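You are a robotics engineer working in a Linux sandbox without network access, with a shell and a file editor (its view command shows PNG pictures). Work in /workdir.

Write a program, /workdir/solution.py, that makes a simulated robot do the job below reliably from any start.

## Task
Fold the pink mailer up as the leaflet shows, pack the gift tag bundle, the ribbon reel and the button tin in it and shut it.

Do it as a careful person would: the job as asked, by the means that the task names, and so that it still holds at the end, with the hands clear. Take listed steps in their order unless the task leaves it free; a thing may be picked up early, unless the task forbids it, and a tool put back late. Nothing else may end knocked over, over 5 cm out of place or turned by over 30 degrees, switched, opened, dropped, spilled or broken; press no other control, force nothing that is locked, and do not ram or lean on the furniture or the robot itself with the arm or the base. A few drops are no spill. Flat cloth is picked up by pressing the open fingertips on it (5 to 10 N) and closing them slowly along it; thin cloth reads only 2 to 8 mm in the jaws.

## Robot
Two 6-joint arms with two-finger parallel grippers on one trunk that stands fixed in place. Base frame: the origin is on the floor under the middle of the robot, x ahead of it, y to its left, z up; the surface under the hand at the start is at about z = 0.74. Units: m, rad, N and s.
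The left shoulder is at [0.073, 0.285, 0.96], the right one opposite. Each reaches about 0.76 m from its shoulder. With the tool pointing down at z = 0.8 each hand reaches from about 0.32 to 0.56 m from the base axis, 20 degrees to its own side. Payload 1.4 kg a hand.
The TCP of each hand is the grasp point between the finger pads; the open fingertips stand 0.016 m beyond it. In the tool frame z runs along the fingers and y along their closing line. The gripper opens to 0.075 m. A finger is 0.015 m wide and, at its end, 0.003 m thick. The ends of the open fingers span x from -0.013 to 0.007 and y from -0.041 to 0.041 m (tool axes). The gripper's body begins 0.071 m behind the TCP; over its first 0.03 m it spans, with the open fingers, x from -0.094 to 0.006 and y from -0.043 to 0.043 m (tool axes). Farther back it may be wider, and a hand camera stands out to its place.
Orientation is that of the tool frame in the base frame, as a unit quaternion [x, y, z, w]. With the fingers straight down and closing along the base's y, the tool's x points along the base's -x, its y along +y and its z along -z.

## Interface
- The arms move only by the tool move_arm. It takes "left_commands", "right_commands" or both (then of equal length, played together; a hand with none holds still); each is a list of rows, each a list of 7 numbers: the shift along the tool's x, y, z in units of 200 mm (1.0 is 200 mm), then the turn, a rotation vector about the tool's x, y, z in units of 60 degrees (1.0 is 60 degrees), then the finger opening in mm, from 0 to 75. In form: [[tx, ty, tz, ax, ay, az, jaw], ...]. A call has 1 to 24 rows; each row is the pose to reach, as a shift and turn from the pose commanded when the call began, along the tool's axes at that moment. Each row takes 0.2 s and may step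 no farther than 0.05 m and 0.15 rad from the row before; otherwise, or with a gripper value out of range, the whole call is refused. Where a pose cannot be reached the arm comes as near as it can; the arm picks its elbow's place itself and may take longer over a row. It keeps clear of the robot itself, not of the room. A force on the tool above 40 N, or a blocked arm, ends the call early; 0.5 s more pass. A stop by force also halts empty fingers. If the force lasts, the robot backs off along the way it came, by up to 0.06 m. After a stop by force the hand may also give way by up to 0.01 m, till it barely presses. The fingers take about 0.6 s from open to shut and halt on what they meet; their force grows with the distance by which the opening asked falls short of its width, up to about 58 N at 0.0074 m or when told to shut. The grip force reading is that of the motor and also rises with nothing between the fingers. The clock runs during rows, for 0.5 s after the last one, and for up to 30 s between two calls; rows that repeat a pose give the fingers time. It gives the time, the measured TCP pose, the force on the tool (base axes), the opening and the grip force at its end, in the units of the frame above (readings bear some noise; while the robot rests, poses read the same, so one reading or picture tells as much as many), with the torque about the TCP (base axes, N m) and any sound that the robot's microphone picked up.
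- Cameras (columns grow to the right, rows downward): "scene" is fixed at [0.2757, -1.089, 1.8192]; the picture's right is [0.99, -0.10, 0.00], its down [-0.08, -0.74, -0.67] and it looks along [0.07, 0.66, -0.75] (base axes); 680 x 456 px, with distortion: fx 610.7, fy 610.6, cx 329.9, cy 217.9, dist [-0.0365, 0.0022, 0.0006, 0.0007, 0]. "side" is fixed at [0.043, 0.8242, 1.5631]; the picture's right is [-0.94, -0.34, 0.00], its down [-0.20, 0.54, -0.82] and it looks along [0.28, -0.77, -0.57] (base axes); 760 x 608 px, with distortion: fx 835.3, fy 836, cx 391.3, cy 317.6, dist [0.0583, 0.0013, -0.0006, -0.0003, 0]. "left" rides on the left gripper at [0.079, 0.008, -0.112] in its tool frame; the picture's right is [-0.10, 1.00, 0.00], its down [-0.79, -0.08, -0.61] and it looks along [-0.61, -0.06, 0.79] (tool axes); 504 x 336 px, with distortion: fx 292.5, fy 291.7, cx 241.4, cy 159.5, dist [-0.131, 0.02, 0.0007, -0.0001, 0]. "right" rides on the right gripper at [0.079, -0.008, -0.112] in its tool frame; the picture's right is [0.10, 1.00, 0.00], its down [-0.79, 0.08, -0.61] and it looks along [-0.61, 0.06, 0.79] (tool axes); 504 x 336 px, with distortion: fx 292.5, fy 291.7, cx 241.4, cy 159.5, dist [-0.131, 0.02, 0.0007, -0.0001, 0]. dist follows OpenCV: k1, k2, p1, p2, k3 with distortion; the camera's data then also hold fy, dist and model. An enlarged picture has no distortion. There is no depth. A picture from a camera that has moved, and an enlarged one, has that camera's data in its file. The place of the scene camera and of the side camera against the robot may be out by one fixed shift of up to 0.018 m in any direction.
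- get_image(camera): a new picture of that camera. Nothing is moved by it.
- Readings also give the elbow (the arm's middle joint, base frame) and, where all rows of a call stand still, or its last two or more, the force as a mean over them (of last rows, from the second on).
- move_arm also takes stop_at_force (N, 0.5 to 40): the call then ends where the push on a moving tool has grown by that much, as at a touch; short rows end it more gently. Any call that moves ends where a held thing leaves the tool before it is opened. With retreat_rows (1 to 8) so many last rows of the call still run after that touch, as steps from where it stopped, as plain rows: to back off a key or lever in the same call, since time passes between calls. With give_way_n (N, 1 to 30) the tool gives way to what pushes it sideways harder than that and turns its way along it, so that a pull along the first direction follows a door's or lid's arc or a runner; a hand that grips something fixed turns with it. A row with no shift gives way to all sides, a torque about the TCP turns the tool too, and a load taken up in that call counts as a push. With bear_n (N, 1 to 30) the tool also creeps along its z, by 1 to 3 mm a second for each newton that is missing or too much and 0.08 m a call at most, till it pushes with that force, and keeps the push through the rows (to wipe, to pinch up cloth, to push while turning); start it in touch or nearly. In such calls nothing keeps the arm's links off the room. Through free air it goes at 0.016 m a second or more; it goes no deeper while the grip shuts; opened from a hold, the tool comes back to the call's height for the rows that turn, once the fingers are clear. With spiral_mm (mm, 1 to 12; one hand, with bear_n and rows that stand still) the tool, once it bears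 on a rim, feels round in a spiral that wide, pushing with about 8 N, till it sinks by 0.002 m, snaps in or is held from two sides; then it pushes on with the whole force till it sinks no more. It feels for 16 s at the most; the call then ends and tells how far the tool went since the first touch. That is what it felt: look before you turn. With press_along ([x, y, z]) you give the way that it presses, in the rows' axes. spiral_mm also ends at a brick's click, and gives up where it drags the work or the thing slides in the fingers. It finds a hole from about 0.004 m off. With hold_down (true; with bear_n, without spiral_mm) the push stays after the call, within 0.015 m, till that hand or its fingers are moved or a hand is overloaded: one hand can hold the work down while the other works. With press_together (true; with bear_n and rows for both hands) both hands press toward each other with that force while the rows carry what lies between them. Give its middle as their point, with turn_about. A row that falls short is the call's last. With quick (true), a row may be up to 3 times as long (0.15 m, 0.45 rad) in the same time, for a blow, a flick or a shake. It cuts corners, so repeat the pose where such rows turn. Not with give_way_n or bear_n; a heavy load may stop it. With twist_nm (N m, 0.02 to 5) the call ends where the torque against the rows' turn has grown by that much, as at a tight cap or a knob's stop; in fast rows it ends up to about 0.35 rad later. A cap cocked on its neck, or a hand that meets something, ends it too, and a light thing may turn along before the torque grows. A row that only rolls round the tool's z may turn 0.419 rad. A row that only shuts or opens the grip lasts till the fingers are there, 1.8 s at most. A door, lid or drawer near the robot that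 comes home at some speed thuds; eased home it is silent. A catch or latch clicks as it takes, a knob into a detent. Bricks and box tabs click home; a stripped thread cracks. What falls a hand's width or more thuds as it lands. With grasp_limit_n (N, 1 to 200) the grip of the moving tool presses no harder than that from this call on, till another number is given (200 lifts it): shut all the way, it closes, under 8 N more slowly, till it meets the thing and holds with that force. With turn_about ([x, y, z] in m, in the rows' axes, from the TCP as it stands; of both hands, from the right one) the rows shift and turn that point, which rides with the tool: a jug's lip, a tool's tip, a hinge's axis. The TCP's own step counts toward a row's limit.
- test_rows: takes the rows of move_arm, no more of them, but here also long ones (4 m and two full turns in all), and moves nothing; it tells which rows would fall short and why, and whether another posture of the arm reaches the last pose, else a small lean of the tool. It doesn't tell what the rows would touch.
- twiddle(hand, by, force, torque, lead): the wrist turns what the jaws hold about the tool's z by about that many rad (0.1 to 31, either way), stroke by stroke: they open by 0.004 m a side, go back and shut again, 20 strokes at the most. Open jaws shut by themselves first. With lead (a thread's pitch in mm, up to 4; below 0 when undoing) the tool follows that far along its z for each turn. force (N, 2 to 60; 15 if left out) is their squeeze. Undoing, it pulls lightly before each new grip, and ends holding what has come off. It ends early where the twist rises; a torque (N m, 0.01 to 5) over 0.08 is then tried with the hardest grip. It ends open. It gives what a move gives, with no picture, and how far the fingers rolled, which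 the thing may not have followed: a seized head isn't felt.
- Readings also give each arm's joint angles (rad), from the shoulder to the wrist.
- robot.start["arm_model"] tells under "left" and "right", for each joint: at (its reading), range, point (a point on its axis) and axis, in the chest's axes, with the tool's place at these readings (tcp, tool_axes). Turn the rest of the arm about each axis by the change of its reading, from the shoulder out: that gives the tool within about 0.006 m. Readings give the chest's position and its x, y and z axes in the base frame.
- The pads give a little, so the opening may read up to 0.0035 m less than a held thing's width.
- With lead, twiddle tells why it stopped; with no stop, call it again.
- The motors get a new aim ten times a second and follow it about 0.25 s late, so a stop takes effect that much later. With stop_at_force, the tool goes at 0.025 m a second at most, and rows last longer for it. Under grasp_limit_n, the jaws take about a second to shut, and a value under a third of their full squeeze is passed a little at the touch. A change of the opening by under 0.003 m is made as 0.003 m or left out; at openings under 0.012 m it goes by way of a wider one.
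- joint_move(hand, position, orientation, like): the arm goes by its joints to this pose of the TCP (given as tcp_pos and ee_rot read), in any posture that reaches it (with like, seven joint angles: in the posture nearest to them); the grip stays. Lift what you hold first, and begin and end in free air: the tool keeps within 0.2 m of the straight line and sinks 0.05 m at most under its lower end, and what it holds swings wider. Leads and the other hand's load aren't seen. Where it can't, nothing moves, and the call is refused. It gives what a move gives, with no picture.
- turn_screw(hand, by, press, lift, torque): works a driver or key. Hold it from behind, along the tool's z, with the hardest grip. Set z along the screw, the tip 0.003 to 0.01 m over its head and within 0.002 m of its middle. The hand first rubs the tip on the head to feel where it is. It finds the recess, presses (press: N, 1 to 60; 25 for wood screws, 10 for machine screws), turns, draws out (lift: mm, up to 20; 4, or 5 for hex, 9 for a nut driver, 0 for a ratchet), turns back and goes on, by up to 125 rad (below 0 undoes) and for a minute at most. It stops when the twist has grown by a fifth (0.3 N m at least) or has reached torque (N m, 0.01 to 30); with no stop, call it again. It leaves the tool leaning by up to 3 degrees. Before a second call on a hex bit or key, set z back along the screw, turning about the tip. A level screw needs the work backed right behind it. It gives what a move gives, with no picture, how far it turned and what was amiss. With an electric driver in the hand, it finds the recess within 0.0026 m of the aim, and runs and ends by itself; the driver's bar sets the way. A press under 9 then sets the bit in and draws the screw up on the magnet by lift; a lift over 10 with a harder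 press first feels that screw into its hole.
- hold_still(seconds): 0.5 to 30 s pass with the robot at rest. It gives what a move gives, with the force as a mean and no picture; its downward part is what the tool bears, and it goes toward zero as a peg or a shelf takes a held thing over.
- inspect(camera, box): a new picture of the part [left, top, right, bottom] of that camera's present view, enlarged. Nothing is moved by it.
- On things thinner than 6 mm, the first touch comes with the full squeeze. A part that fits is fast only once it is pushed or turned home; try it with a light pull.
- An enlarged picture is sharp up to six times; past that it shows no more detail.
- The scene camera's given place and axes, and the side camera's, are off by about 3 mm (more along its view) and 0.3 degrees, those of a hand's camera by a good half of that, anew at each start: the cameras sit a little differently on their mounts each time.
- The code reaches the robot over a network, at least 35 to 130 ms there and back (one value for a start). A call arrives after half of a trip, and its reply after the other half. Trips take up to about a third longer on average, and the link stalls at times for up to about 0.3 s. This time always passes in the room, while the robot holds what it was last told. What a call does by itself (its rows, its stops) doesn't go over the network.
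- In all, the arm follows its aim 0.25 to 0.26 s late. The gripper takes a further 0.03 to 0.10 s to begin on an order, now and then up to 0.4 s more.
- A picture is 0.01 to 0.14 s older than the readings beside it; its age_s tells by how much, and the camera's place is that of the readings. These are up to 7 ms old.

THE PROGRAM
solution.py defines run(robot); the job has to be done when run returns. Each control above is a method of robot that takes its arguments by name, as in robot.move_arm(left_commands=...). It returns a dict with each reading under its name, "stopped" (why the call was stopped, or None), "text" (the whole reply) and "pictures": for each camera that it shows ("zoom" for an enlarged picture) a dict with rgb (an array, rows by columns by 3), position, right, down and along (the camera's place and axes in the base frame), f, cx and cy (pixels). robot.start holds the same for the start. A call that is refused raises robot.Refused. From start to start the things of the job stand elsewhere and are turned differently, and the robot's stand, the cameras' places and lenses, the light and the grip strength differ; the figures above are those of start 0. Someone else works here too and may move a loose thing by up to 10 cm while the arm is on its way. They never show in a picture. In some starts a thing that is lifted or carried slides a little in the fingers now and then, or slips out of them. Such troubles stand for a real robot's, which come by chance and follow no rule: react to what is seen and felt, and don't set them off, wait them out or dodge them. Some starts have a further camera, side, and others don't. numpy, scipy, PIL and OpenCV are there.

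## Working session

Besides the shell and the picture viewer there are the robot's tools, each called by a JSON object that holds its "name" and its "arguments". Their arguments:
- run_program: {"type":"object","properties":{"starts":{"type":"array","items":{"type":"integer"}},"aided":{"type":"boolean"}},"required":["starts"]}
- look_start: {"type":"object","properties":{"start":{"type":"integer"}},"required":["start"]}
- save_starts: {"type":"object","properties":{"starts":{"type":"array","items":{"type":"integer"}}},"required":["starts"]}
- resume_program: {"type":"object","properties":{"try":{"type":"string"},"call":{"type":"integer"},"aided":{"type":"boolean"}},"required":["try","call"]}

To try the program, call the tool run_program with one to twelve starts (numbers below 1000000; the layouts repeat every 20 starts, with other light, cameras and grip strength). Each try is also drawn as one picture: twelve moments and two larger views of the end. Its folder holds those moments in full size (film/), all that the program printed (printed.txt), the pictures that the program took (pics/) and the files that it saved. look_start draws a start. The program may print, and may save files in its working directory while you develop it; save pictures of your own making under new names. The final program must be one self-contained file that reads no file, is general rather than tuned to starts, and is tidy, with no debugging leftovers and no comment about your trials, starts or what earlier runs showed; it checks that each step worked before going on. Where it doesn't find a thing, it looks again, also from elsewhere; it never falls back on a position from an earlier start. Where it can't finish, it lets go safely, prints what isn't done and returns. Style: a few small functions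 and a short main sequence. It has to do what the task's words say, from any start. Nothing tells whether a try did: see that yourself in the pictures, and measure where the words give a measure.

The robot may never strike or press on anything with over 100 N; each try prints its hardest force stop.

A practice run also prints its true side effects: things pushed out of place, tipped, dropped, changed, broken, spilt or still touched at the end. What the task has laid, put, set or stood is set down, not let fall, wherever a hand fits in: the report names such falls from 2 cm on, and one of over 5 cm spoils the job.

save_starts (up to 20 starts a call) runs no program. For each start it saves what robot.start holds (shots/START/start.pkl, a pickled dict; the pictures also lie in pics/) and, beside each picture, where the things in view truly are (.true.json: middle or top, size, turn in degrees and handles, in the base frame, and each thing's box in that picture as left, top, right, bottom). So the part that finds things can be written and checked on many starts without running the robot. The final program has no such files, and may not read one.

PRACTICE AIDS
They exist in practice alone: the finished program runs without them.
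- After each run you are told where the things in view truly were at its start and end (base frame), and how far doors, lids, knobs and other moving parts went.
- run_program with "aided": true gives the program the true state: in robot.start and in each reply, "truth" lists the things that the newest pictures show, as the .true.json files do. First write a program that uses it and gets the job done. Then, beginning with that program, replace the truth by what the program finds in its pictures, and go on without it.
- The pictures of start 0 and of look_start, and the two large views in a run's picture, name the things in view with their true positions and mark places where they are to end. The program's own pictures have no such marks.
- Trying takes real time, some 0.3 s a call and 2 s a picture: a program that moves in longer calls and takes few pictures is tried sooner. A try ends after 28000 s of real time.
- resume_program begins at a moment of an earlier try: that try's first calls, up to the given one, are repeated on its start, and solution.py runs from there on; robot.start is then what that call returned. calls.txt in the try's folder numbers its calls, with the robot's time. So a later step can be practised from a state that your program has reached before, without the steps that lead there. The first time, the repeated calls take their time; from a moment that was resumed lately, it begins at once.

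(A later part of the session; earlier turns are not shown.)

```bash
cd /workdir/dev; cat items.py cal.py; sed -n 1,200p job.py
```

```text
def disc(r):
    return [r * np.array([np.cos(a), np.sin(a)]) for a in np.arange(32) * np.pi / 16]


# Per thing: its width in the jaws, the colour of its sides, and the shapes (mm) and colours on its top.
TALL = 0.016
GREY = (140, 142, 145)
TAGS = 'gift tag bundle'
THINGS = {
    TAGS: (37, (60, 75, 55), [(mirrored([(-33, 11), (-24, 18.5), (33, 18.5)]), (135, 172, 135)),
                              (mirrored([(-8, 18.5), (21, 18.5)]), (205, 168, 115))]),
    'ribbon reel': (50, (85, 45, 50), [(disc(25), (228, 222, 210)), (disc(21), (228, 207, 207))]),
    'button tin': (48, (40, 70, 110), [(disc(24), (75, 118, 175)), (disc(17), (205, 200, 185))])}


def contrasts(rgb):
    r, g, b = np.moveaxis(np.log(rgb.astype(np.float32) + 25), -1, 0)
    return np.dstack([(r + g + b) / 3, 2 * (r - g), r + g - 2 * b])


def likeness(name, turn, slant, cell):
    """How a thing looks, laid out on the plane of its top, from a camera that sees its foot shifted by slant; and where to compare."""
    _, side, shapes = THINGS[name]
    n = int(0.045 / cell)
    image, mask = np.full((6 * n + 3, 6 * n + 3, 3), GREY, np.uint8), np.zeros((6 * n + 3, 6 * n + 3), np.float32)
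    for outline, colour, shift in [(shapes[0][0], side, s * slant) for s in np.linspace(0, 1, 6)] + [(*s, 0) for s in shapes]:
        p = np.int32(((np.array(outline) / 1000 @ rot(Z, turn)[:2, :2].T + shift) * 3 / cell + 3 * n + 1)[:, ::-1] * 16)
        cv2.fillPoly(image, [p], colour, shift=4)
        cv2.fillPoly(mask, [p], 1, shift=4)
        cv2.polylines(mask, [p], True, 1, int(0.05 / cell), shift=4)
    image, mask = (cv2.resize(i, None, fx=1 / 3, fy=1 / 3, interpolation=cv2.INTER_AREA) for i in (image, mask))
    return contrasts(cv2.GaussianBlur(image, (0, 0), 0.6)), mask / mask.sum()


def agreement(view, look, weight):
    """The weighted correlation of a look with each part of a view."""
    def sums(image, kernel):
        return cv2.matchTemplate(np.ascontiguousarray(image), kernel, cv2.TM_CCORR)
    look = look - np.tensordot(weight, look, 2)
    spread = sums((view ** 2).sum(2), weight) - sum(sums(view[..., k], weight) ** 2 for k in range(3))
    return sums(view, look * weight[..., None]) / np.sqrt((spread + 0.002) * ((look ** 2).sum(2) * weight).sum())


def match_thing(cam, name, centre, span, cell, turns):
    xs, ys = (c + np.arange(-s - 0.045, s + 0.045, cell) for c, s in zip(centre, span))
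    view = table_map(cam, cam['rgb'], xs, ys, centre[2] + TALL)
    view = np.where(np.isnan(view[..., :1]), np.array(GREY) * 0.7, view)
    view = contrasts(cv2.morphologyEx(view, cv2.MORPH_CLOSE, np.ones((3, 3))) if cell < 0.002 else view)
    ray = centre - cam['position']
    best = (-1,)
    for turn in turns if name == TAGS else [0]:
        look, weight = likeness(name, turn, TALL * ray[:2] / ray[2], cell)
        _, value, _, (j, i) = cv2.minMaxLoc(agreement(view, look, weight))
        best = max(best, (value, xs[i + len(look) // 2], ys[j + len(look) // 2], turn))
    return best


def find_thing(cams, name, centre, span, least=0.56):
    """A thing's place as the best of the pictures shows it, or None."""
    found = []
    for cam in cams:
        _, x, y, turn = match_thing(cam, name, np.array(centre), span, 0.003, range(0, 360, 15))
        found.append(match_thing(cam, name, np.array([x, y, centre[2]]), (0.008, 0.008), 0.001, range(turn - 12, turn + 13, 3)))
    value, x, y, turn = max(found)
    return pose([x, y, centre[2]], rot(Z, turn)) if value > least else None


def covered(cam, B):
    """How many square mm of the tray's floor are covered by things, which are all less red than the card."""
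    P = np.stack(np.meshgrid(np.arange(-44, 47, 2), np.arange(-78, 79, 2), 18), -1)[:, :, 0] / 1000
    r, g, _ = sample(cam['rgb'].astype(np.float32), project(cam, app(B, P))).T
    tint = 1 - g / (r + 1)
    return 4 * (tint < 0.65 * np.nanpercentile(tint, 75)).sum()


def find_leaflet(cams):
    """The x of the leaflet's foot: the nearest long, straight rise from the table's grey to white."""
    xs, ys = np.arange(0.45, 0.95, 0.002), np.arange(-0.45, 0.35, 0.005)
    found = []
    for cam in cams:
        white = table_map(cam, cam['rgb'].min(2), xs, ys, TABLE)
        rise = white[8:] / (white[:-8] + 1)
        long = np.flatnonzero(((rise > 1.15) & (white[:-8] > 70)).mean(1) > 0.25)
        found += [xs[long[0] + 7]] if len(long) else []
    if not found:
        raise Failed('the leaflet is not in sight')
    return np.median([x for x in found if x < min(found) + 0.02])


def easy(arm, p, yaw=0, lean=0):
    """The fingertip at p, leaning away from the shoulder by lean degrees, or more where the reach asks for it."""
    out = np.r_[(p - arm.points[0])[:2], 0]
    lean = np.clip((np.linalg.norm(out) + 0.5 * (p[2] - TABLE) - 0.44) / 0.0042, lean, 55)
    return pose(p, rot(np.cross(out, Z), lean) @ rot(Z, yaw) @ DOWN)


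class Eyes:
    """The cameras, and what their pictures of the flat blank tell about the arms' true joint angles."""

    FAR = (0.025, 0.016, 0.01, 0.006, 0.004, 0.002, 0.002)

    def __init__(self, rig):
        self.rig = rig
        self.fixed = {k: prepared(c, np.eye(4), None) for k, c in rig.robot.start['pictures'].items() if k not in SIDES}
        self.shift = {k: np.eye(4) for k in self.fixed}
        self.doubt = (0.012, 0.006)
        self.views, self.places = [], []

    def hand(self, arm, doubt=(0.002, 0.008)):
        cam = self.rig.robot.get_image(camera=arm.side)['pictures'][arm.side]
        return prepared(cam, arm.true(arm.q) @ arm.mount @ inv(arm.read), doubt)

    def zooms(self, B, angles):
        """Enlarged pictures of the mailer from the fixed cameras."""
        P = np.concatenate([app(B @ T, RIMS[name][0]) for name, T in frames(angles).items()])
        cams = {}
        for name, cam in self.fixed.items():
            u = project(carried(cam, self.shift[name]), P)
            box = np.array([u.min(0) - 20, u.max(0) + 20]).clip(0, cam['red'].shape[::-1])
            if np.ptp(box, axis=0).min() > 50:
                cam = self.rig.robot.inspect(camera=name, box=[int(x) for x in box.ravel()])['pictures']['zoom']
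                cams[name] = prepared(cam, self.shift[name], self.doubt)
        return cams

    def around(self):
        whole = [prepared(self.rig.robot.get_image(camera=k)['pictures'][k], T, self.doubt) for k, T in self.shift.items()]
        return whole + [self.hand(a) for a in self.rig.arms]

    def close(self, B, angles):
        return [*self.zooms(B, angles).values()] + [self.hand(a) for a in self.rig.arms]

    def measure(self, B, angles, before, loose):
        """The mailer's place and folds. The search starts from what is expected, then from folds partway
        back to those before, then from wherever the mailer has got to."""
        def attempt(B, s):
            guess = {h: a + s * (before[h] - a) * (h in unsure) for h, a in angles.items()}
            if all(gap(B, P)[0] > 0.003 or max(abs(guess[h] - g[h]) for h in g) > 5 for P, g in tried):
                tried.append((B, guess))
                place, now, _, _, share = fit_mailer(cams, B, guess, loose, reaches=self.FAR[1:])
                counts = np.array([tally(share, h) for h in ('base', *unsure)])
                surprise = sum(abs(now[h] - angles[h]) / loose[h] for h in unsure)
                fits.append((np.dot(counts[0], [1.4, -0.4]) - 10 * surprise, min((counts[:, 0] + 5) / (counts[:, 1] + 5)), place, now))
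        cams, tried, fits, unsure = self.close(B, angles), [], [], [h for h in loose if loose[h] > 5]
        for moved in (False, True):
            for s in (0, 0.25, 0.5, 0.75, 1, -0.25):
                attempt(B, s)
            _, share, place, now = max(fits, key=lambda f: f[0])
            if share > 0.45 or moved:
                return place, now
            B = find_mailer(self.around(), now, B)
            cams, tried, fits = self.close(B, now), [], []
            attempt(place, 0)

    def against_blank(self, cam, B, keep_turn=False):
        """The correction of a camera that makes its picture show the flat blank at B, and how sure it is; or None."""
        found = find_mailer([cam], {}, B)
        for guess in (B, pose(found[:3, 3], B[:3, :3]) if keep_turn else found):
            _, _, (shift,), info, share = fit_mailer([cam], guess, {}, {}, (1e-6, 1e-6), self.FAR)
            good, every = tally(share)
            if good > 50 and good > 0.55 * every:
                turn = np.kron(np.eye(2), guess[:3, :3])
                return B @ inv(guess) @ shift, turn.T @ np.linalg.inv(info)[3:, 3:] @ turn
        return None

    def sight(self, arm):
        """Notes where the hand's camera truly is against the flat blank."""
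        cam, B = self.hand(arm, (0.015, 0.06)), self.places[-1]
        seen = self.against_blank(cam, B)
        if seen:
            shift, doubt = inv(B) @ seen[0], seen[1] + np.diag(np.repeat([0.0007, 0.003], 3) ** 2)
            self.views.append((arm, arm.q, len(self.places) - 1, shift @ arm.true(arm.q) @ arm.mount,
                               app(shift, cam['position']), np.linalg.inv(np.linalg.cholesky(doubt))))

    def calibrate(self):
        """Finds the joints' offsets, the cameras' seats and the blank's places that best explain all sights; gives each sight's misfit."""
        arms, start = self.rig.arms, list(self.places)
        sigma = np.r_[np.tile(np.r_[0.01, 0.012, 0.012, 0.05, 0.04, 0.03, 0.012, 0.012, 0.008, [0.0016] * 3, [0.003] * 3], 2),
                      np.tile([0.03, 0.03, 0.1], len(start))]

        def misfit(x):
            x = x * sigma
            for arm, part in zip(arms, x[:30].reshape(2, 15)):
                arm.offset, arm.seat, arm.mount = part[:6], part[6:9], nudge(part[9:], np.array([0.079, 0, -0.112]))
            self.places = [nudge(np.r_[d[:2], 0, 0, 0, d[2]], B[:3, 3]) @ B for d, B in zip(x[30:].reshape(-1, 3), start)]
            out = [x / sigma]
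            for arm, q, k, T, pivot, weight in self.views:
                D = inv(self.places[k]) @ arm.true(q) @ arm.mount @ inv(T)
                out.append(weight @ np.r_[app(D, pivot) - pivot, logm(D)])
            return np.concatenate(out)
        rest = misfit(least_squares(misfit, np.zeros(len(sigma)), loss='soft_l1', f_scale=2).x)
        for arm in arms:
            arm.goal = arm.tip()
        return np.sqrt((rest[len(sigma):].reshape(-1, 6) ** 2).mean(1))

    def survey(self, B, views):
        """Looks at the flat blank from several sides with both hands, sets all cameras right by it and gives its place."""
        self.places.append(B)
        for p, yaw, lean, inward in views:
            centre = np.r_[max(B[0, 3], 0.36), B[1:3, 3]]
            poses = {a: easy(a, centre + np.multiply(p, [1, a.sign, 1]) / 1000, yaw * a.sign, lean) for a in self.rig.arms}
            self.rig.move({a: about(T[:3, 3], rot(X, -inward * a.sign)) @ T for a, T in poses.items()}, free=True)
            old = len(self.views)
            for a in self.rig.arms:
                self.sight(a)
            if self.calibrate()[old:].max(initial=0) > 5:
                self.places.append(self.places[-1])
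                self.views[old:] = [(*v[:2], len(self.places) - 1, *v[3:]) for v in self.views[old:]]
                if self.calibrate()[old:].max() > 5:
                    del self.views[old:], self.places[-1]
                    self.calibrate()
            B = self.places[-1]
        return B

    def align(self, B):
        """Sets the fixed cameras right by the flat blank at B."""
        self.doubt = (0.012, 0.006)
        for name, cam in self.zooms(B, {}).items():
            seen = self.against_blank(cam, B, keep_turn=True)
            if seen:
                self.shift[name] = seen[0] @ self.shift[name]
        self.doubt = (0.001, 0.001)


def turned(arm, yaw=0, ahead=0, inward=0):
    """Fingers down, the wide side turned by yaw from ahead to the other arm, then pointing ahead and to the other arm."""
    return rot(-Y, ahead) @ rot(X, -arm.sign * inward) @ rot(Z, -arm.sign * yaw) @ DOWN


def polar(r, deg):
    return r * np.array([np.cos(np.radians(deg)), np.sin(np.radians(deg))])


def lifted(T, z):
    return pose(z * Z) @ T


class Bench:
    """The mailer's place and folds, and the basic moves on it. Places are in mm in the mailer's frame, v toward the arm's own side."""

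    def __init__(self, robot):
        self.rig = Rig(robot)
        self.eyes = Eyes(self.rig)
        self.left, self.right = self.rig.arms
        self.angles, self.seen = dict.fromkeys(PANELS, 0.0), dict.fromkeys(PANELS, 0.0)
        self.free = [name for name in PANELS if not name.startswith(('base', 'top'))]
        self.holder = None

    def at(self, arm, p, yaw=0, ahead=0, inward=0, finger=0):
        """The tool pose that has the fingertips' middle, or a point so many mm along the jaws from it, at p."""
        mirror = np.array([1, arm.sign, 1]) / 1000
        return self.B @ pose(mirror * p, turned(arm, yaw, ahead, inward)) @ pose(-mirror * Y * finger)

    def spot(self, arm, panel, p, **angles):
        """Where a place on the flat blank comes to lie, and the way its panel faces."""
        mirror = np.array([1, arm.sign, 1]) / 1000
        T = frames({**self.angles, **angles})[panel]
        return app(T, mirror * p) / mirror, self.B[:3, :3] @ T[:3, 2]

    def grip(self, arm, panel, p, way, face, **angles):
        """The tool pose with the fingers along a panel's two faces, their tips at its flat place p and pointing this way."""
        z = np.r_[polar(1, way) * [1, arm.sign], 0]
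        y = -face * arm.sign * Z
        return self.B @ frames({**self.angles, **angles})[panel] @ pose(np.array([p[0], p[1] * arm.sign, 1.5]) / 1000, np.c_[np.cross(y, z), y, z])

    def on_front(self, arm, **angles):
        return self.grip(arm, 'front', (-76, 42), -38, -1, **angles)

    def wrench(self, T, force, p):
        """The load at the fingertips of the pose T when the tool pushes with force (mailer's axes) through the point p."""
        F = self.B[:3, :3] @ force
        return np.r_[F, np.cross(app(self.B, np.divide(p, 1000)) - T[:3, 3], F)]

    def other(self, arm):
        return self.left if arm is self.right else self.right

    def stand_by(self, *arms, off=205):
        """Takes free hands beside the mailer, where their cameras see it."""
        poses = {a: self.at(a, (-20, off, 125), 65, 5, 28) for a in arms}
        self.rig.move({a: pose(X * (np.clip(T[0, 3], 0.3, 0.47) - T[0, 3])) @ T for a, T in poses.items()}, jaw={a: 60 for a in arms}, free=True)

    def step_aside(self, *arms, jaw=70):
        self.rig.move({a: pose([0.29, 0.3 * a.sign, 0.95], DOWN) for a in arms}, jaw={a: jaw for a in arms}, free=True, wait=1)

    def look(self, **loose):
        """Measures the mailer's place and folds; loose tells by how many degrees a hinge may have moved."""
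        self.follow()
        self.B, self.angles = self.eyes.measure(self.B, self.angles, self.seen, {**dict.fromkeys(self.free, 2), **loose})
        self.seen = dict(self.angles)
        if self.holder:
            self.held = inv(self.B) @ self.holder.tip()

    def back_off(self, arm):
        """Takes all load off a hand, opens it a little and lifts it, away from the trunk."""
        with suppress(Halted):
            self.rig.move({arm: arm.tip()})
        with suppress(Halted):
            self.rig.jaws(arm, max(arm.width + 8, 20), grasp_limit_n=200)
        for z in (0.02, 0.06):
            with suppress(Halted):
                self.rig.move({arm: pose([0.03 * (arm.goal[0, 3] < 0.26), 0, z * (arm.goal[2, 3] + z < 0.97)]) @ arm.goal}, step=0.04)

    def until(self, done, act, trouble, aim={}, tries=3):
        """Acts until the result is there. After a move that was cut short, the hands back off and it looks how far the folds got toward their aim."""
        for _ in range(tries):
            if done():
                return
            try:
                act()
            except Halted:
                self.holder = None
                for arm in self.rig.arms:
                    self.back_off(arm)
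                self.stand_by(*self.rig.arms)
                for arm in self.rig.arms:
                    self.rig.anchor(arm)
                self.angles.update(aim)
                self.look(**dict.fromkeys(aim, 20))
        if trouble and not done():
            raise Failed(trouble)

    def follow(self):
        """Notes how the mailer has moved with the hand that holds it."""
        if self.holder:
            T = self.holder.tip()
            R = rot(Z, heading(T @ inv(self.held)))
            self.B = pose(np.r_[(T[:3, 3] - R @ self.held[:3, 3])[:2], TABLE], R)

    def pinch(self, arm, grip, hinges):
        """Takes a panel by its faces. grip gives the pose that holds it, the pose to shut from, the way out and the opening."""
        for _ in range(3):
            T, around, out, width = grip()
            self.rig.move({arm: [pose(out * d) @ around for d in (0.085, 0.045)]}, jaw={arm: width}, free=True)
            self.rig.move({arm: around}, step=0.012)
            self.rig.move({arm: T}, jaw={arm: 0}, step=0.003, wait=3, grasp_limit_n=200)
            if 1 < arm.width < 5:
                return
            self.release(arm, out)
            self.stand_by(arm)
            self.look(**hinges)
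        raise Failed('the fingers do not get hold of the card')

    def release(self, arm, out):
        self.rig.move({arm: arm.goal}, jaw={arm: 22}, wait=1)
        self.rig.move({arm: [pose(out * d) @ arm.goal for d in (0.04, 0.08)]}, step=0.02)

    def slide(self, arm, B):
        """Slides the mailer over the table by a pinched wall."""
        self.rig.move({arm: [T @ inv(self.B) @ arm.goal for T in divide(self.B, [B], 0.02, 0.1)]})
        self.B = B

    def hold(self, arm, forward=0, turn=0):
        """Has this hand hold the mailer by its front wall, turned so before the robot, and the other stand by."""
        if self.holder is not arm:
            if heading(self.B) * arm.sign < -25:
                self.hold(self.other(arm))
            self.let_go()
            self.look(front=8, back=8)
            self.pinch(arm, lambda: (self.on_front(arm), self.on_front(arm), Z, 26), {'front': 15})
            self.angles['front'] = 90
            self.rig.move({arm: self.on_front(arm)})
        elif abs(heading(self.B) - turn) < 8:
            return
        self.slide(arm, pose([self.station + forward, 0, TABLE], rot(Z, turn)))
        self.rig.move({arm: arm.goal}, push={arm: -3 * Z})
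        self.holder, self.held = arm, inv(self.B) @ arm.goal
        self.stand_by(self.other(arm))
        self.look(back=8)

    def let_go(self):
        if self.holder:
            self.follow()
            arm, self.holder = self.holder, None
            self.release(arm, unit(Z - arm.goal[:3, 2]))
            self.stand_by(arm)

    def stroke(self, arm, path, forces=None, **options):
        """Pushes along a path with these forces while the hand that holds the mailer bears the opposite load."""
        paths, pushes = {arm: list(path)}, {arm: [np.zeros(3)] * len(path) if forces is None else list(forces)}
        if self.holder:
            T = self.holder.goal
            paths[self.holder] = [T] * len(path)
            pushes[self.holder] = [np.r_[-F - 3 * Z, -np.cross(P[:3, 3] - T[:3, 3], F) * Z] for P, F in zip(path, pushes[arm])]
        self.rig.move(paths, push=pushes, **options)


class Walls(Bench):
    """From the flat blank to upright front and back walls."""

    def drag(self, target):
        """Slides the flat blank over the table under two fingertips."""
        def spots(T, z):
            return {a: easy(a, app(T, [0.03, 0.125 * a.sign, z]), -65 * a.sign, 4) for a in rig.arms}

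        def under_tips():
            left, right = (a.tip()[:3, 3] for a in rig.arms)
            v = unit((left - right) * [1, 1, 0])
            return pose(np.r_[(left + right)[:2] / 2, TABLE], np.c_[np.cross(v, Z), v, Z])
        rig = self.rig
        press = {a: -4 * Z for a in rig.arms}
        rig.move(spots(self.B, 0.05), jaw={a: 0 for a in rig.arms}, free=True)
        self.look()
        rig.move(spots(self.B, 0.03))
        rig.move(spots(self.B, 0.003), step=0.01)
        rig.move(spots(self.B, 0.003), push=press)
        aim, held = self.B, inv(under_tips()) @ self.B
        for _ in range(3):
            if max(np.divide(gap(self.B, target), (0.005, 0.04))) > 1:
                steps = divide(aim, [target @ inv(self.B) @ aim], 0.015, 0.1)
                paths = {a: [spots(T, 0.003)[a] for T in steps] for a in rig.arms}
                rig.move(paths, push={a: press[a] + 1.5 * unit((paths[a][-1] - a.goal)[:3, 3] + 1e-6) for a in rig.arms})
                aim, self.B = steps[-1], under_tips() @ held
        rig.move({a: [lifted(a.tip(), z) for z in (0.005, 0.07)] for a in rig.arms}, jaw={a: 40 for a in rig.arms})
        self.stand_by(*rig.arms)
        self.look()

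    def lay(self, turn):
        """Has the flat blank lie before the robot, turned so, and short of the leaflet."""
        def placed():
            off = (self.B - target)[:2, 3]
            return abs(off[1]) < 0.025 and -0.02 < off[0] < 0.01 and abs(heading(self.B) - turn) < 7
        reach = max((np.array(panel[3]) @ rot(Z, turn)[0, :2]).max() for panel in PANELS.values()) / 1000
```

```bash
cd /workdir/dev; sed -n 200,568p job.py
```

```text
        reach = max((np.array(panel[3]) @ rot(Z, turn)[0, :2]).max() for panel in PANELS.values()) / 1000
        target = pose([min(self.foot - reach - 0.016, self.station + 0.005), 0, TABLE], rot(Z, turn))
        try:
            self.until(placed, lambda: self.drag(target), 'the blank does not slide into place', tries=4)
        except Failed:
            if gap(self.B, target)[0] > 0.04:
                raise

    def flip_front(self):
        """Starts the first fold: one fingertip presses on the base, the other takes the front wall's edge and swings it up."""
        def place(z, tilt, width=72):
            return self.at(arm, (-39, v, z), 90, -tilt, 0, width / 2)

        def press(T):
            return self.wrench(T, -17 * Z, (-39, v * arm.sign, 0))
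        rig, (arm, v) = self.rig, (self.left, -27) if self.askew else (self.right, 45)
        self.lay(self.askew - 3)
        if self.askew:
            self.step_aside(self.right)
        rig.move({arm: [place(80, -4), place(30, -4)]}, jaw={arm: 72}, free=True)
        self.look()
        rig.move({arm: [place(30, -4), place(16, -4)]})
        rig.settle([arm])
        rig.move({arm: place(2, -4)}, step=0.006)
        rig.move({arm: arm.goal}, push={arm: press(arm.goal)})
        rig.jaws(arm, 0, grasp_limit_n=9)
        path = [place(2, tilt, 62) for tilt in (-2, *range(0, 31, 3))]
        rig.move({arm: path}, push={arm: [press(T) for T in path]}, wait=2, grasp_limit_n=13)
        rig.jaws(arm, arm.width + 8, 1)
        rig.move({arm: [arm.goal, arm.goal @ pose([0, 0, -0.03]), place(80, 15, 66)]}, step=0.02, grasp_limit_n=200)
        self.stand_by(arm)
        self.angles['front'] = max(self.angles['front'], 10)
        self.look(front=10)

    def raise_base(self, top=75):
        """Starts the back crease: with the back wall pinned, the base is swung up by the front wall's raised edge."""
        def place(u, z):
            return self.at(arm, (u, 25, z), 90, np.interp(app(self.B, [u / 1000, -0.025, 0])[0], (0.165, 0.21, 0.27), (-17, -6, 10)), 30)

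        def pin(z):
            return self.at(other, (90, 40, z), 90, np.interp(self.B[0, 3] + z / 2000, (0.42, 0.52), (0, 20)), 30)

        def behind(back, front=27):
            edge = np.array([51.3, 1.5]) + polar(102.6, 180 - back) + polar(53.4, 180 - back - front) + polar(4.5, 270 - back - front)
            return place(*(edge - polar(12, 180 - max(back + front, 73))))
        rig, (other, arm) = self.rig, self.rig.arms
        self.lay(self.askew - 3)
        rig.move({other: [pin(100), pin(35)]}, jaw={other: 0}, free=True)
        rig.move({other: pin(5)}, step=0.006)
        rig.move({other: pin(5)}, push={other: -15 * Z})
        rig.move({arm: [place(-120, 80), place(-116, 25)]}, jaw={arm: 0}, free=True)
        rig.move({arm: place(-113, 5)}, step=0.008)
        angles = np.linspace(0, top, 11)
        arc = [behind(a) for a in angles]
        rig.move({arm: arc}, push={arm: [self.B[:3, 0] * f for f in np.interp(angles, (0, 15, 75), (1, 2, 3))]}, step=0.01, wait=8)
        rig.move({arm: [pose(self.B[:3, 0] * -0.012) @ T for T in arc[:3:-1]] + [self.at(arm, (-75, 70, 150), 90, 5, 35)]}, step=0.02)
        rig.move({other: [pin(z) for z in (5, 20, 120)]}, step=0.02)
        self.angles.update(back=38, base=38)
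        self.stand_by(other, arm)
        self.look(base=20, back=20, front=8)

    def bend(self, arm, pose_at, start, top, brace):
        """Turns a pinched wall from start to top and back to its new rest; the base bears on the table at brace."""
        def load(a, rest):
            moment = 0.0075 * max(0, min(a - rest, 0.32 * a + 10))
            return self.wrench(pose_at(a), -moment / 0.103 * Z, brace) + self.wrench(pose_at(a), -1.5 * Z, np.multiply(brace, [-1, 1, 1]))
        up, down = np.linspace(start, top, 12)[1:], np.linspace(top, 90, 6)[1:]
        loads = [load(a, 20) for a in up]
        self.rig.move({arm: [pose_at(a) for a in up]}, push={arm: loads}, wait=10)
        with suppress(Halted):
            self.rig.move({arm: arm.goal}, push={arm: loads[-1] - np.r_[3 * Z, 0, 0, 0]})
        self.rig.robot.hold_still(seconds=15)
        self.rig.move({arm: [pose_at(a) for a in down]}, push={arm: [load(a, 90) for a in down]})

    def fold_front(self):
        """Takes the front wall while the base stands up, lays the base down and folds the wall well past upright."""
        def grip():
            rest = self.angles['front']
            front = max(rest, 78 - self.angles['base'])
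            T, mid = self.on_front(arm, front=front), self.on_front(arm, front=(front + 3 * rest) / 4)
            return T, pose(mid[:3, 3], T[:3, :3]), unit(Z - 0.45 * self.B[:3, 0]), 26 + (front - rest) / 2
        arm = self.right
        self.pinch(arm, grip, {'base': 15, 'back': 15, 'front': 15})
        base, start = self.angles['base'], self.B
        front, path = max(self.angles['front'], 78 - base), []
        for s in np.linspace(0, 1, 8)[1:]:
            self.B = blend(start, pose([min(self.station - 0.03, self.foot - 0.195), 0.01, TABLE], rot(Z, -22)), s ** 2)
            path.append(self.on_front(arm, front=front + s * (90 - front), base=(1 - s) * base))
        self.rig.move({arm: path}, step=0.02)
        self.angles.update({'base': 0, 'front': 90, 'back': 32, 'front earL': -26, 'front earR': -26})
        self.bend(arm, lambda a: self.on_front(arm, front=a), 90, 156, (51, -40, 0))
        self.slide(arm, pose([min(self.station - 0.015, self.foot - 0.18), -0.02, TABLE], rot(Z, 17)))
        self.holder, self.held = arm, inv(self.B) @ arm.goal
        self.stand_by(self.left)
        self.look(back=10, front=4, **{'front earL': 5, 'front earR': 5})

    def fold_back(self):
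        """Folds the back wall well past upright by its left ear."""
        def pose_at(back, ear=None):
            ear = np.interp(back, (35, 90, 130, 158), (22, 3, -12, -36)) if ear is None else ear
            return self.grip(arm, 'back earL', (80, 112), -126, 1, **{'back': back, 'back earL': ear})

        def grip():
            T, mid = pose_at(self.angles['back']), pose_at(self.angles['back'], 5)
            return T, pose(mid[:3, 3], T[:3, :3]), unit(-mid[:3, 2] + 0.15 * Z), 28
        arm = self.left
        self.pinch(arm, grip, {'back': 15, 'back earL': 15})
        self.let_go()
        self.bend(arm, pose_at, self.angles['back'], 158, (-51, 90, 0))
        self.release(arm, -arm.goal[:3, 2])
        self.angles.update({'front': 90, 'back': 87, 'back earL': -10, 'back earR': -20})
        self.stand_by(arm)
        self.look(back=10, front=8, **{'back earL': 10, 'back earR': 10})

    def fold_walls(self):
        def past(hinge, angle):
            return lambda: self.angles[hinge] > angle
        self.until(past('front', 9), self.flip_front, 'the front wall does not come off the table', {'front': 20}, 6)
        self.until(past('back', 15), self.raise_base, 'the back crease does not give', {'back': 38, 'base': 38})
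        self.until(past('front', 65), self.fold_front, 'the front wall does not stay up', {'front': 88, 'back': 30, 'base': 0})
        self.until(past('back', 65), self.fold_back, 'the back wall does not stay up', {'back': 87, 'back earL': -10})


class Tray(Walls):
    """The ears and the double side walls."""

    # The inner fingertip's v and z, the tool's lean inward and ahead, the opening, and the push inward and down.
    LIFT = np.array([(186, 30, 45, 14, 0, 0.5, -1), (170, 56, 43, 16, 10, 0.8, -0.8)])
    OVER = np.array([(136, 83, 40, 20, 35, 1, -0.3), (110, 90, 37, 24, 48, 1.3, 0), (88, 90, 35, 28, 55, 2, 0.3), (73, 85, 34, 30, 55, 2.3, 1.8),
                     (61, 72, 33, 30, 55, 1, 2), (58, 49, 28, 30, 52, 0, 2.5), (55, 30, 12, 30, 46, 0, 2.5)])
    TUCK = np.array([(55, 13, -3, 30, 41, 0, 2), (64, 10, -3, 30, 32, 0, 0), (75, 10, 1, 30, 20, 0, -0.5), (84.7, 11, 4, 30, 10, 0, -0.5)])

    def fold_ear(self, arm, wall, top=162):
        def behind(angle, out=0, up=0):
            p, way = self.spot(arm, ear, (62 if wall == 'back' else -62, 123 + out, -4), **{ear: angle})
            return self.at(arm, p + up * Z, -62, np.interp(angle, (0, 90, 155), (np.interp(self.foot, (0.56, 0.62), (-2, -14)), 18, 35) if wall == 'back' else (30, 12, -10)), 31), way
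        rig, ear = self.rig, wall + ' ear' + arm.tag
        rest = self.angles[ear]
        self.follow()
        rig.move({arm: self.at(arm, (-25, 190, 95), -62, 12, 31)}, jaw={arm: 0}, free=True)
        rig.move({arm: [behind(rest - 18, *more)[0] for more in ((45, 45), (20, 15), (0, 0))]}, step=0.02)
        angles = (*np.arange(rest, top, 9), top)
        path, ways = zip(*[behind(a) for a in angles])
        self.stroke(arm, path, [w * np.interp(a - rest, (0, 20, 150), (0, 0.3, 0.7)) for a, w in zip(angles, ways)], step=0.006)
        self.follow()
        arm.goal = behind(top)[0]
        rig.settle([arm], 0.002)
        rig.robot.hold_still(seconds=3)
        self.stroke(arm, [behind(a)[0] for a in (135, 115, 95, 78)] + [behind(60, 25, 25)[0]], step=0.012)
        self.angles[ear] = 88

    def fold_ears(self):
        def fold():
            self.hold(other)
            for wall in ('front', 'back'):
                if self.angles[wall + ' ear' + arm.tag] < 65:
                    self.fold_ear(arm, wall)
            self.rig.move({arm: self.at(arm, (-20, 195, 110), -40, 10, 31)}, free=True)
            self.stand_by(arm)
            self.look(back=12, **dict.fromkeys(ears, 25))
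        for arm, other in (self.rig.arms, self.rig.arms[::-1]):
            ears = ['front ear' + arm.tag, 'back ear' + arm.tag]
            self.until(lambda: min(self.angles[e] for e in ears) >= 65, fold, 'an ear does not stay in', dict.fromkeys(ears, 88))

    def right_back(self, arm):
        """Pushes the back wall upright by the lid's wing."""
        def behind(back, out=0):
            return self.at(arm, self.spot(arm, 'lid', (135, 100 + out, -5), back=back)[0], 0, np.interp(back, (50, 100), (0, 8)), 58)
        rest = self.angles['back']
        self.rig.move({arm: [behind(95, 85), behind(rest - 10, 55), behind(rest - 10)]}, jaw={arm: 0}, step=0.02)
        self.rig.move({arm: [behind(a) for a in np.linspace(rest, 97, 4)]}, step=0.01, wait=5)
        self.rig.move({arm: [behind(72), behind(72, 60), behind(100, 85)]}, step=0.02)
        self.angles['back'] = 86
        self.stand_by(arm)
        self.look(back=10)

    def roll(self, arm, keys):
        path = [self.at(arm, (np.interp(z, (13, 40), (-7, -14)), v, z), 0, ahead, inward, -width / 2) for v, z, inward, ahead, width, _, _ in keys]
        self.stroke(arm, path, [self.B[:3, :3] @ [0, -arm.sign * k[5], -k[6]] for k in keys], step=0.007, jaw={arm: [k[4] for k in keys]})

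    def lock_tab(self, arm):
        """Squeezes a rolled wall's two halves together and rubs the inner one down into its slot."""
        rig = self.rig
        self.roll(arm, self.TUCK)
        rig.move({arm: arm.goal}, jaw={arm: 0}, wait=2)
        if arm.width < 12:
            rig.move({arm: self.at(arm, (-7, 89.7, 9), 0, 30)}, wait=4, grasp_limit_n=6)
            rig.move({arm: arm.goal}, push={arm: -11 * Z}, wait=5)
            rig.move({arm: arm.goal})
        rig.move({arm: arm.goal}, jaw={arm: 24}, wait=1, grasp_limit_n=200)

    def get_under(self, arm):
        """Slips a fingertip under a flat side wall while the other hand tips the mailer up."""
        def tip(v, z, u=-28):
            return self.at(arm, (u, v, z), 0, 12, 45)
        rig, other, level = self.rig, self.holder, self.holder.goal
        tipped = [self.B @ frames({'base': a})['base'] @ inv(self.B) @ level for a in (7, 14, 21)]
        rig.move({other: tipped, arm: [tip(240, 70), tip(232, 25)]}, jaw={arm: 0}, step=0.02)
        rig.move({arm: [tip(222, 8), tip(190, 8)]}, step=0.008)
        rig.move({other: tipped[1::-1] + [level], arm: tip(187, 14, -15)}, push={other: -3 * Z}, step=0.008)

    def fold_side(self, arm):
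        """Rolls a side wall up and over the ears and presses its tab home."""
        rig, clicks, hinges = self.rig, self.rig.clicks, [name + arm.tag for name in ('outer', 'top', 'inner')]
        if self.angles['back'] < 83:
            self.right_back(arm)
        if self.angles[hinges[0]] < 25:
            self.get_under(arm)
            self.roll(arm, [*self.LIFT, *self.OVER])
        else:
            rig.move({arm: self.at(arm, (-14, 185, 105), 0, 20, 40)}, jaw={arm: 35}, free=True)
            self.roll(arm, [(150, 55, 40, 20, 35, 0, 0), (115, 70, 37, 24, 48, 1, 0), (85, 74, 35, 28, 55, 1.5, 0.5), *self.OVER[-3:]])
        for _ in range(3):
            if rig.clicks == clicks:
                self.lock_tab(arm)
        rig.move({arm: [lifted(arm.goal, z) for z in (0.05, 0.085)]}, step=0.02)
        self.angles.update(dict.fromkeys(hinges, 90 if rig.clicks > clicks else 55), back=90)
        self.angles.update({name + arm.tag: 90 for name in ('front ear', 'back ear')})
        if rig.clicks > clicks:
            self.seat_tab(arm)
        self.stand_by(arm)
        self.look(back=4, **dict(zip(hinges, (15, 10, 10))))

    def seat_tab(self, arm):
        def over(z):
            return self.at(arm, (0, 85.5, z), 80, 14, 22)
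        rig = self.rig
        self.follow()
        rig.move({arm: [over(95), over(72)]}, jaw={arm: 0}, free=True)
        rig.settle([arm])
        rig.move({arm: over(59)}, step=0.005)
        rig.move({arm: over(57)}, push={arm: -12 * Z}, wait=3)
        rig.move({arm: [over(z) for z in (57, 70, 110)]}, step=0.02)

    def fold_sides(self):
        def fold():
            self.hold(other)
            self.fold_side(arm)
        for arm, other in (self.rig.arms[::-1], self.rig.arms):
            clicks, parts = self.rig.clicks, [name + arm.tag for name in ('outer', 'top', 'inner', 'front ear', 'back ear')]
            self.until(lambda: self.rig.clicks > clicks and self.angles[parts[0]] > 75, fold,
                       'the %s side wall does not lock' % arm.side, dict.fromkeys(parts[:3], 75))
            self.angles.update(dict.fromkeys(parts, 90))
            self.free = [name for name in self.free if name not in parts]


class Lid(Tray):
    """The wings, the tuck flap and the lid."""

    def start_wing(self, arm, top=104):
        def pose_at(angle):
            return self.grip(arm, wing, (160, 106), -130, 1, **{wing: angle})

        def grip():
            T = pose_at(self.angles[wing])
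            return T, T, -T[:3, 2], 26
        wing = 'wing' + arm.tag
        self.pinch(arm, grip, {wing: 20, 'lid': 6})
        self.rig.move({arm: [pose_at(a) for a in np.linspace(self.angles[wing], top, 9)[1:]]}, wait=4)
        self.rig.move({arm: [pose_at(a) for a in (80, 0.55 * top)]})
        self.release(arm, -arm.goal[:3, 2])
        self.angles[wing] = 0.55 * top

    def fold_wing(self, arm, top=170):
        def behind(angle, out=0):
            p, way = self.spot(arm, wing, (153, 114 + out, -3.5), **{wing: angle, 'lid': self.angles['lid'] + np.interp(angle, (100, 150), (0, -5))})
            return self.at(arm, p, 70, np.interp(angle, (0, 90, 160), (-6, 20, 35)), 50), way
        rig, wing = self.rig, 'wing' + arm.tag
        if self.angles[wing] < 40:
            self.start_wing(arm)
        rest = self.angles[wing]
        self.follow()
        rig.move({arm: [behind(a, out)[0] for a, out in ((rest - 15, 55), (rest - 25, 25), (rest - 22, 0))]}, jaw={arm: 0}, step=0.02)
        angles = (*np.arange(rest, top, 9), top)
        path, ways = zip(*[behind(a) for a in angles])
        self.stroke(arm, path, [w * np.interp(a, (rest, 110, top), (0.5, 3, 4.5)) for a, w in zip(angles, ways)], step=0.006)
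        rig.robot.hold_still(seconds=2)
        self.stroke(arm, [behind(a)[0] for a in (135, 115, 95, 78)] + [behind(50, 35)[0]], step=0.012)
        self.angles[wing] = 96
        self.stand_by(arm)
        self.look(lid=4, **{wing: 10})

    def fold_wings(self):
        def fold():
            self.hold(other, 0.02)
            self.fold_wing(arm)
        for arm, other in (self.rig.arms, self.rig.arms[::-1]):
            wing = 'wing' + arm.tag
            for least, trouble in ((94, None), (90, 'a wing does not stay in')):
                self.until(lambda: self.angles[wing] > least, fold, trouble, {wing: 96}, 2)

    def start_flap(self, arm):
        def pose_at(lid, flap):
            return self.grip(arm, 'flap', (226, 40), -142, 1, lid=lid, flap=flap)

        def grip():
            T = pose_at(self.angles['lid'], self.angles['flap'])
            return T, T, unit(Z - T[:3, 2]), 26
        self.rig.move({arm: self.at(arm, (10, 160, 200), 70, 10, 45)}, free=True)
        self.pinch(arm, grip, {'lid': 8, 'flap': 20})
        self.stroke(arm, [pose_at(-18 * s, 96 * s) for s in np.linspace(0, 1, 9)[1:]], [self.B[:3, 0] * f for f in np.linspace(1, 3, 8)], wait=10)
        self.stroke(arm, [pose_at(-9, 75), pose_at(0, 55)])
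        self.release(arm, -arm.goal[:3, 2])
        self.angles.update(lid=0, flap=50)

    def astride(self, arm, lid, flap, lean=0, r=36, lift=1, behind=0):
        """The pose and opening with one finger behind the lid and the other's tip on the flap's outside."""
        F = frames({**self.angles, 'lid': lid, 'flap': flap})
        R = F['lid'][:3, :3] @ rot(Y, lean)
        tip = app(F['flap'], np.array([204 + r, 25 * arm.sign, -lift]) / 1000)
        width = (app(inv(F['lid']), tip)[2] + behind / 1000) / R[:, 2].dot(F['lid'][:3, 2])
        return self.B @ pose(tip - R[:, 2] * width / 2, R @ rot(Y, 90) @ turned(arm, 90, 0, 30)), 1000 * width

    def fold_flap(self, arm):
        """Rolls the tuck flap in and keeps it so between the fingers."""
        if self.angles['flap'] < 40:
            self.hold(self.other(arm), 0.02)
            self.start_flap(arm)
        self.follow()
        rest, lid = self.angles['flap'] + 4, self.angles['lid'] - 2
        T, width = self.astride(arm, lid, rest, 0, 39, 12, 6)
        self.rig.move({arm: [T @ pose([0, 0, -0.045]), T]}, jaw={arm: width + 4}, step=0.02)
        angles = np.linspace(rest, 132, 9)
        path, widths = zip(*[self.astride(arm, lid + np.interp(a, (rest, rest + 10, 90), (0, 5, 6)), a, 0, np.interp(a, (90, 120), (39, 36)),
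                                          np.interp(a, (60, 110), (4, 1)), np.interp(a, (90, 120), (6, 1))) for a in angles])
        self.stroke(arm, path, [-Z * np.interp(a, (rest, 95, 132), (1, 4, 3)) for a in angles], step=0.006, jaw={arm: widths})
        self.angles.update(lid=lid + 8, flap=126)

    def on_lid(self, arm, lid, ahead, width):
        """The pose with one fingertip on the lid and the other finger in front."""
        tip = self.spot(arm, 'lid', (170, 25, -1), lid=lid)[0]
        return self.at(arm, tip - rot(-Y, ahead) @ X * width / 2, 90, ahead, 30)

    def lower_lid(self, arm):
        """Swings the lid down between the fingers, lets the flap in behind the front wall and presses it home."""
        rig = self.rig
        path, widths = zip(*[self.astride(arm, a, 130, max(0, a - 40)) for a in np.linspace(min(self.angles['lid'] + 6, 45), 50, 6)])
        rig.move({arm: list(path)}, jaw={arm: widths}, push={arm: [self.wrench(T, -2.5 * Z, (-51, 25 * arm.sign, 0)) for T in path]}, step=0.01)
        self.angles.update(lid=48, flap=122)
        self.look(lid=10, flap=8)
        if self.angles['lid'] > 41:
            keys = np.array([(60, 38, 31), (72, 28, 33), (75, 14, 46), (83, 10, 58), (92, 10, 58)])
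            rig.move({arm: [self.on_lid(arm, *k) for k in keys]}, jaw={arm: keys[:, 2]}, push={arm: -4.5 * Z}, step=0.005)
            rig.move({arm: arm.goal}, push={arm: -12 * Z}, wait=4)
        rig.move({arm: [arm.goal @ pose([0, 0, -d]) for d in (0, 0.015, 0.09)]}, step=0.015)

    def press_lid(self, arm):
        def over(z):
            return self.at(arm, (-32, 0, z), 90, 8, 20)
        self.rig.move({arm: [over(150), over(110)]}, jaw={arm: 0}, free=True)
        self.rig.move({arm: over(56)}, push={arm: -4 * Z}, step=0.008)
        self.rig.move({arm: over(56)}, push={arm: -16 * Z}, wait=5)
        self.rig.move({arm: [over(z) for z in (56, 70, 130)]}, step=0.02)

    def shut(self):
        def close():
            if self.angles['lid'] < 62:
                self.fold_flap(arm)
                self.let_go()
                self.lower_lid(arm)
            else:
                self.press_lid(arm)
            self.stand_by(arm, self.other(arm), off=260)
            self.angles.update(aim)
            self.seen.update(lid=10, flap=80)
            self.look(lid=25, flap=10)
        arm, aim = self.right, {'lid': 90, 'flap': 90}
        self.until(lambda: self.angles['lid'] > 87, close, None, aim, 3)
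        self.until(lambda: self.angles['lid'] > 83, close, 'the lid does not stay shut', aim, 1)
```

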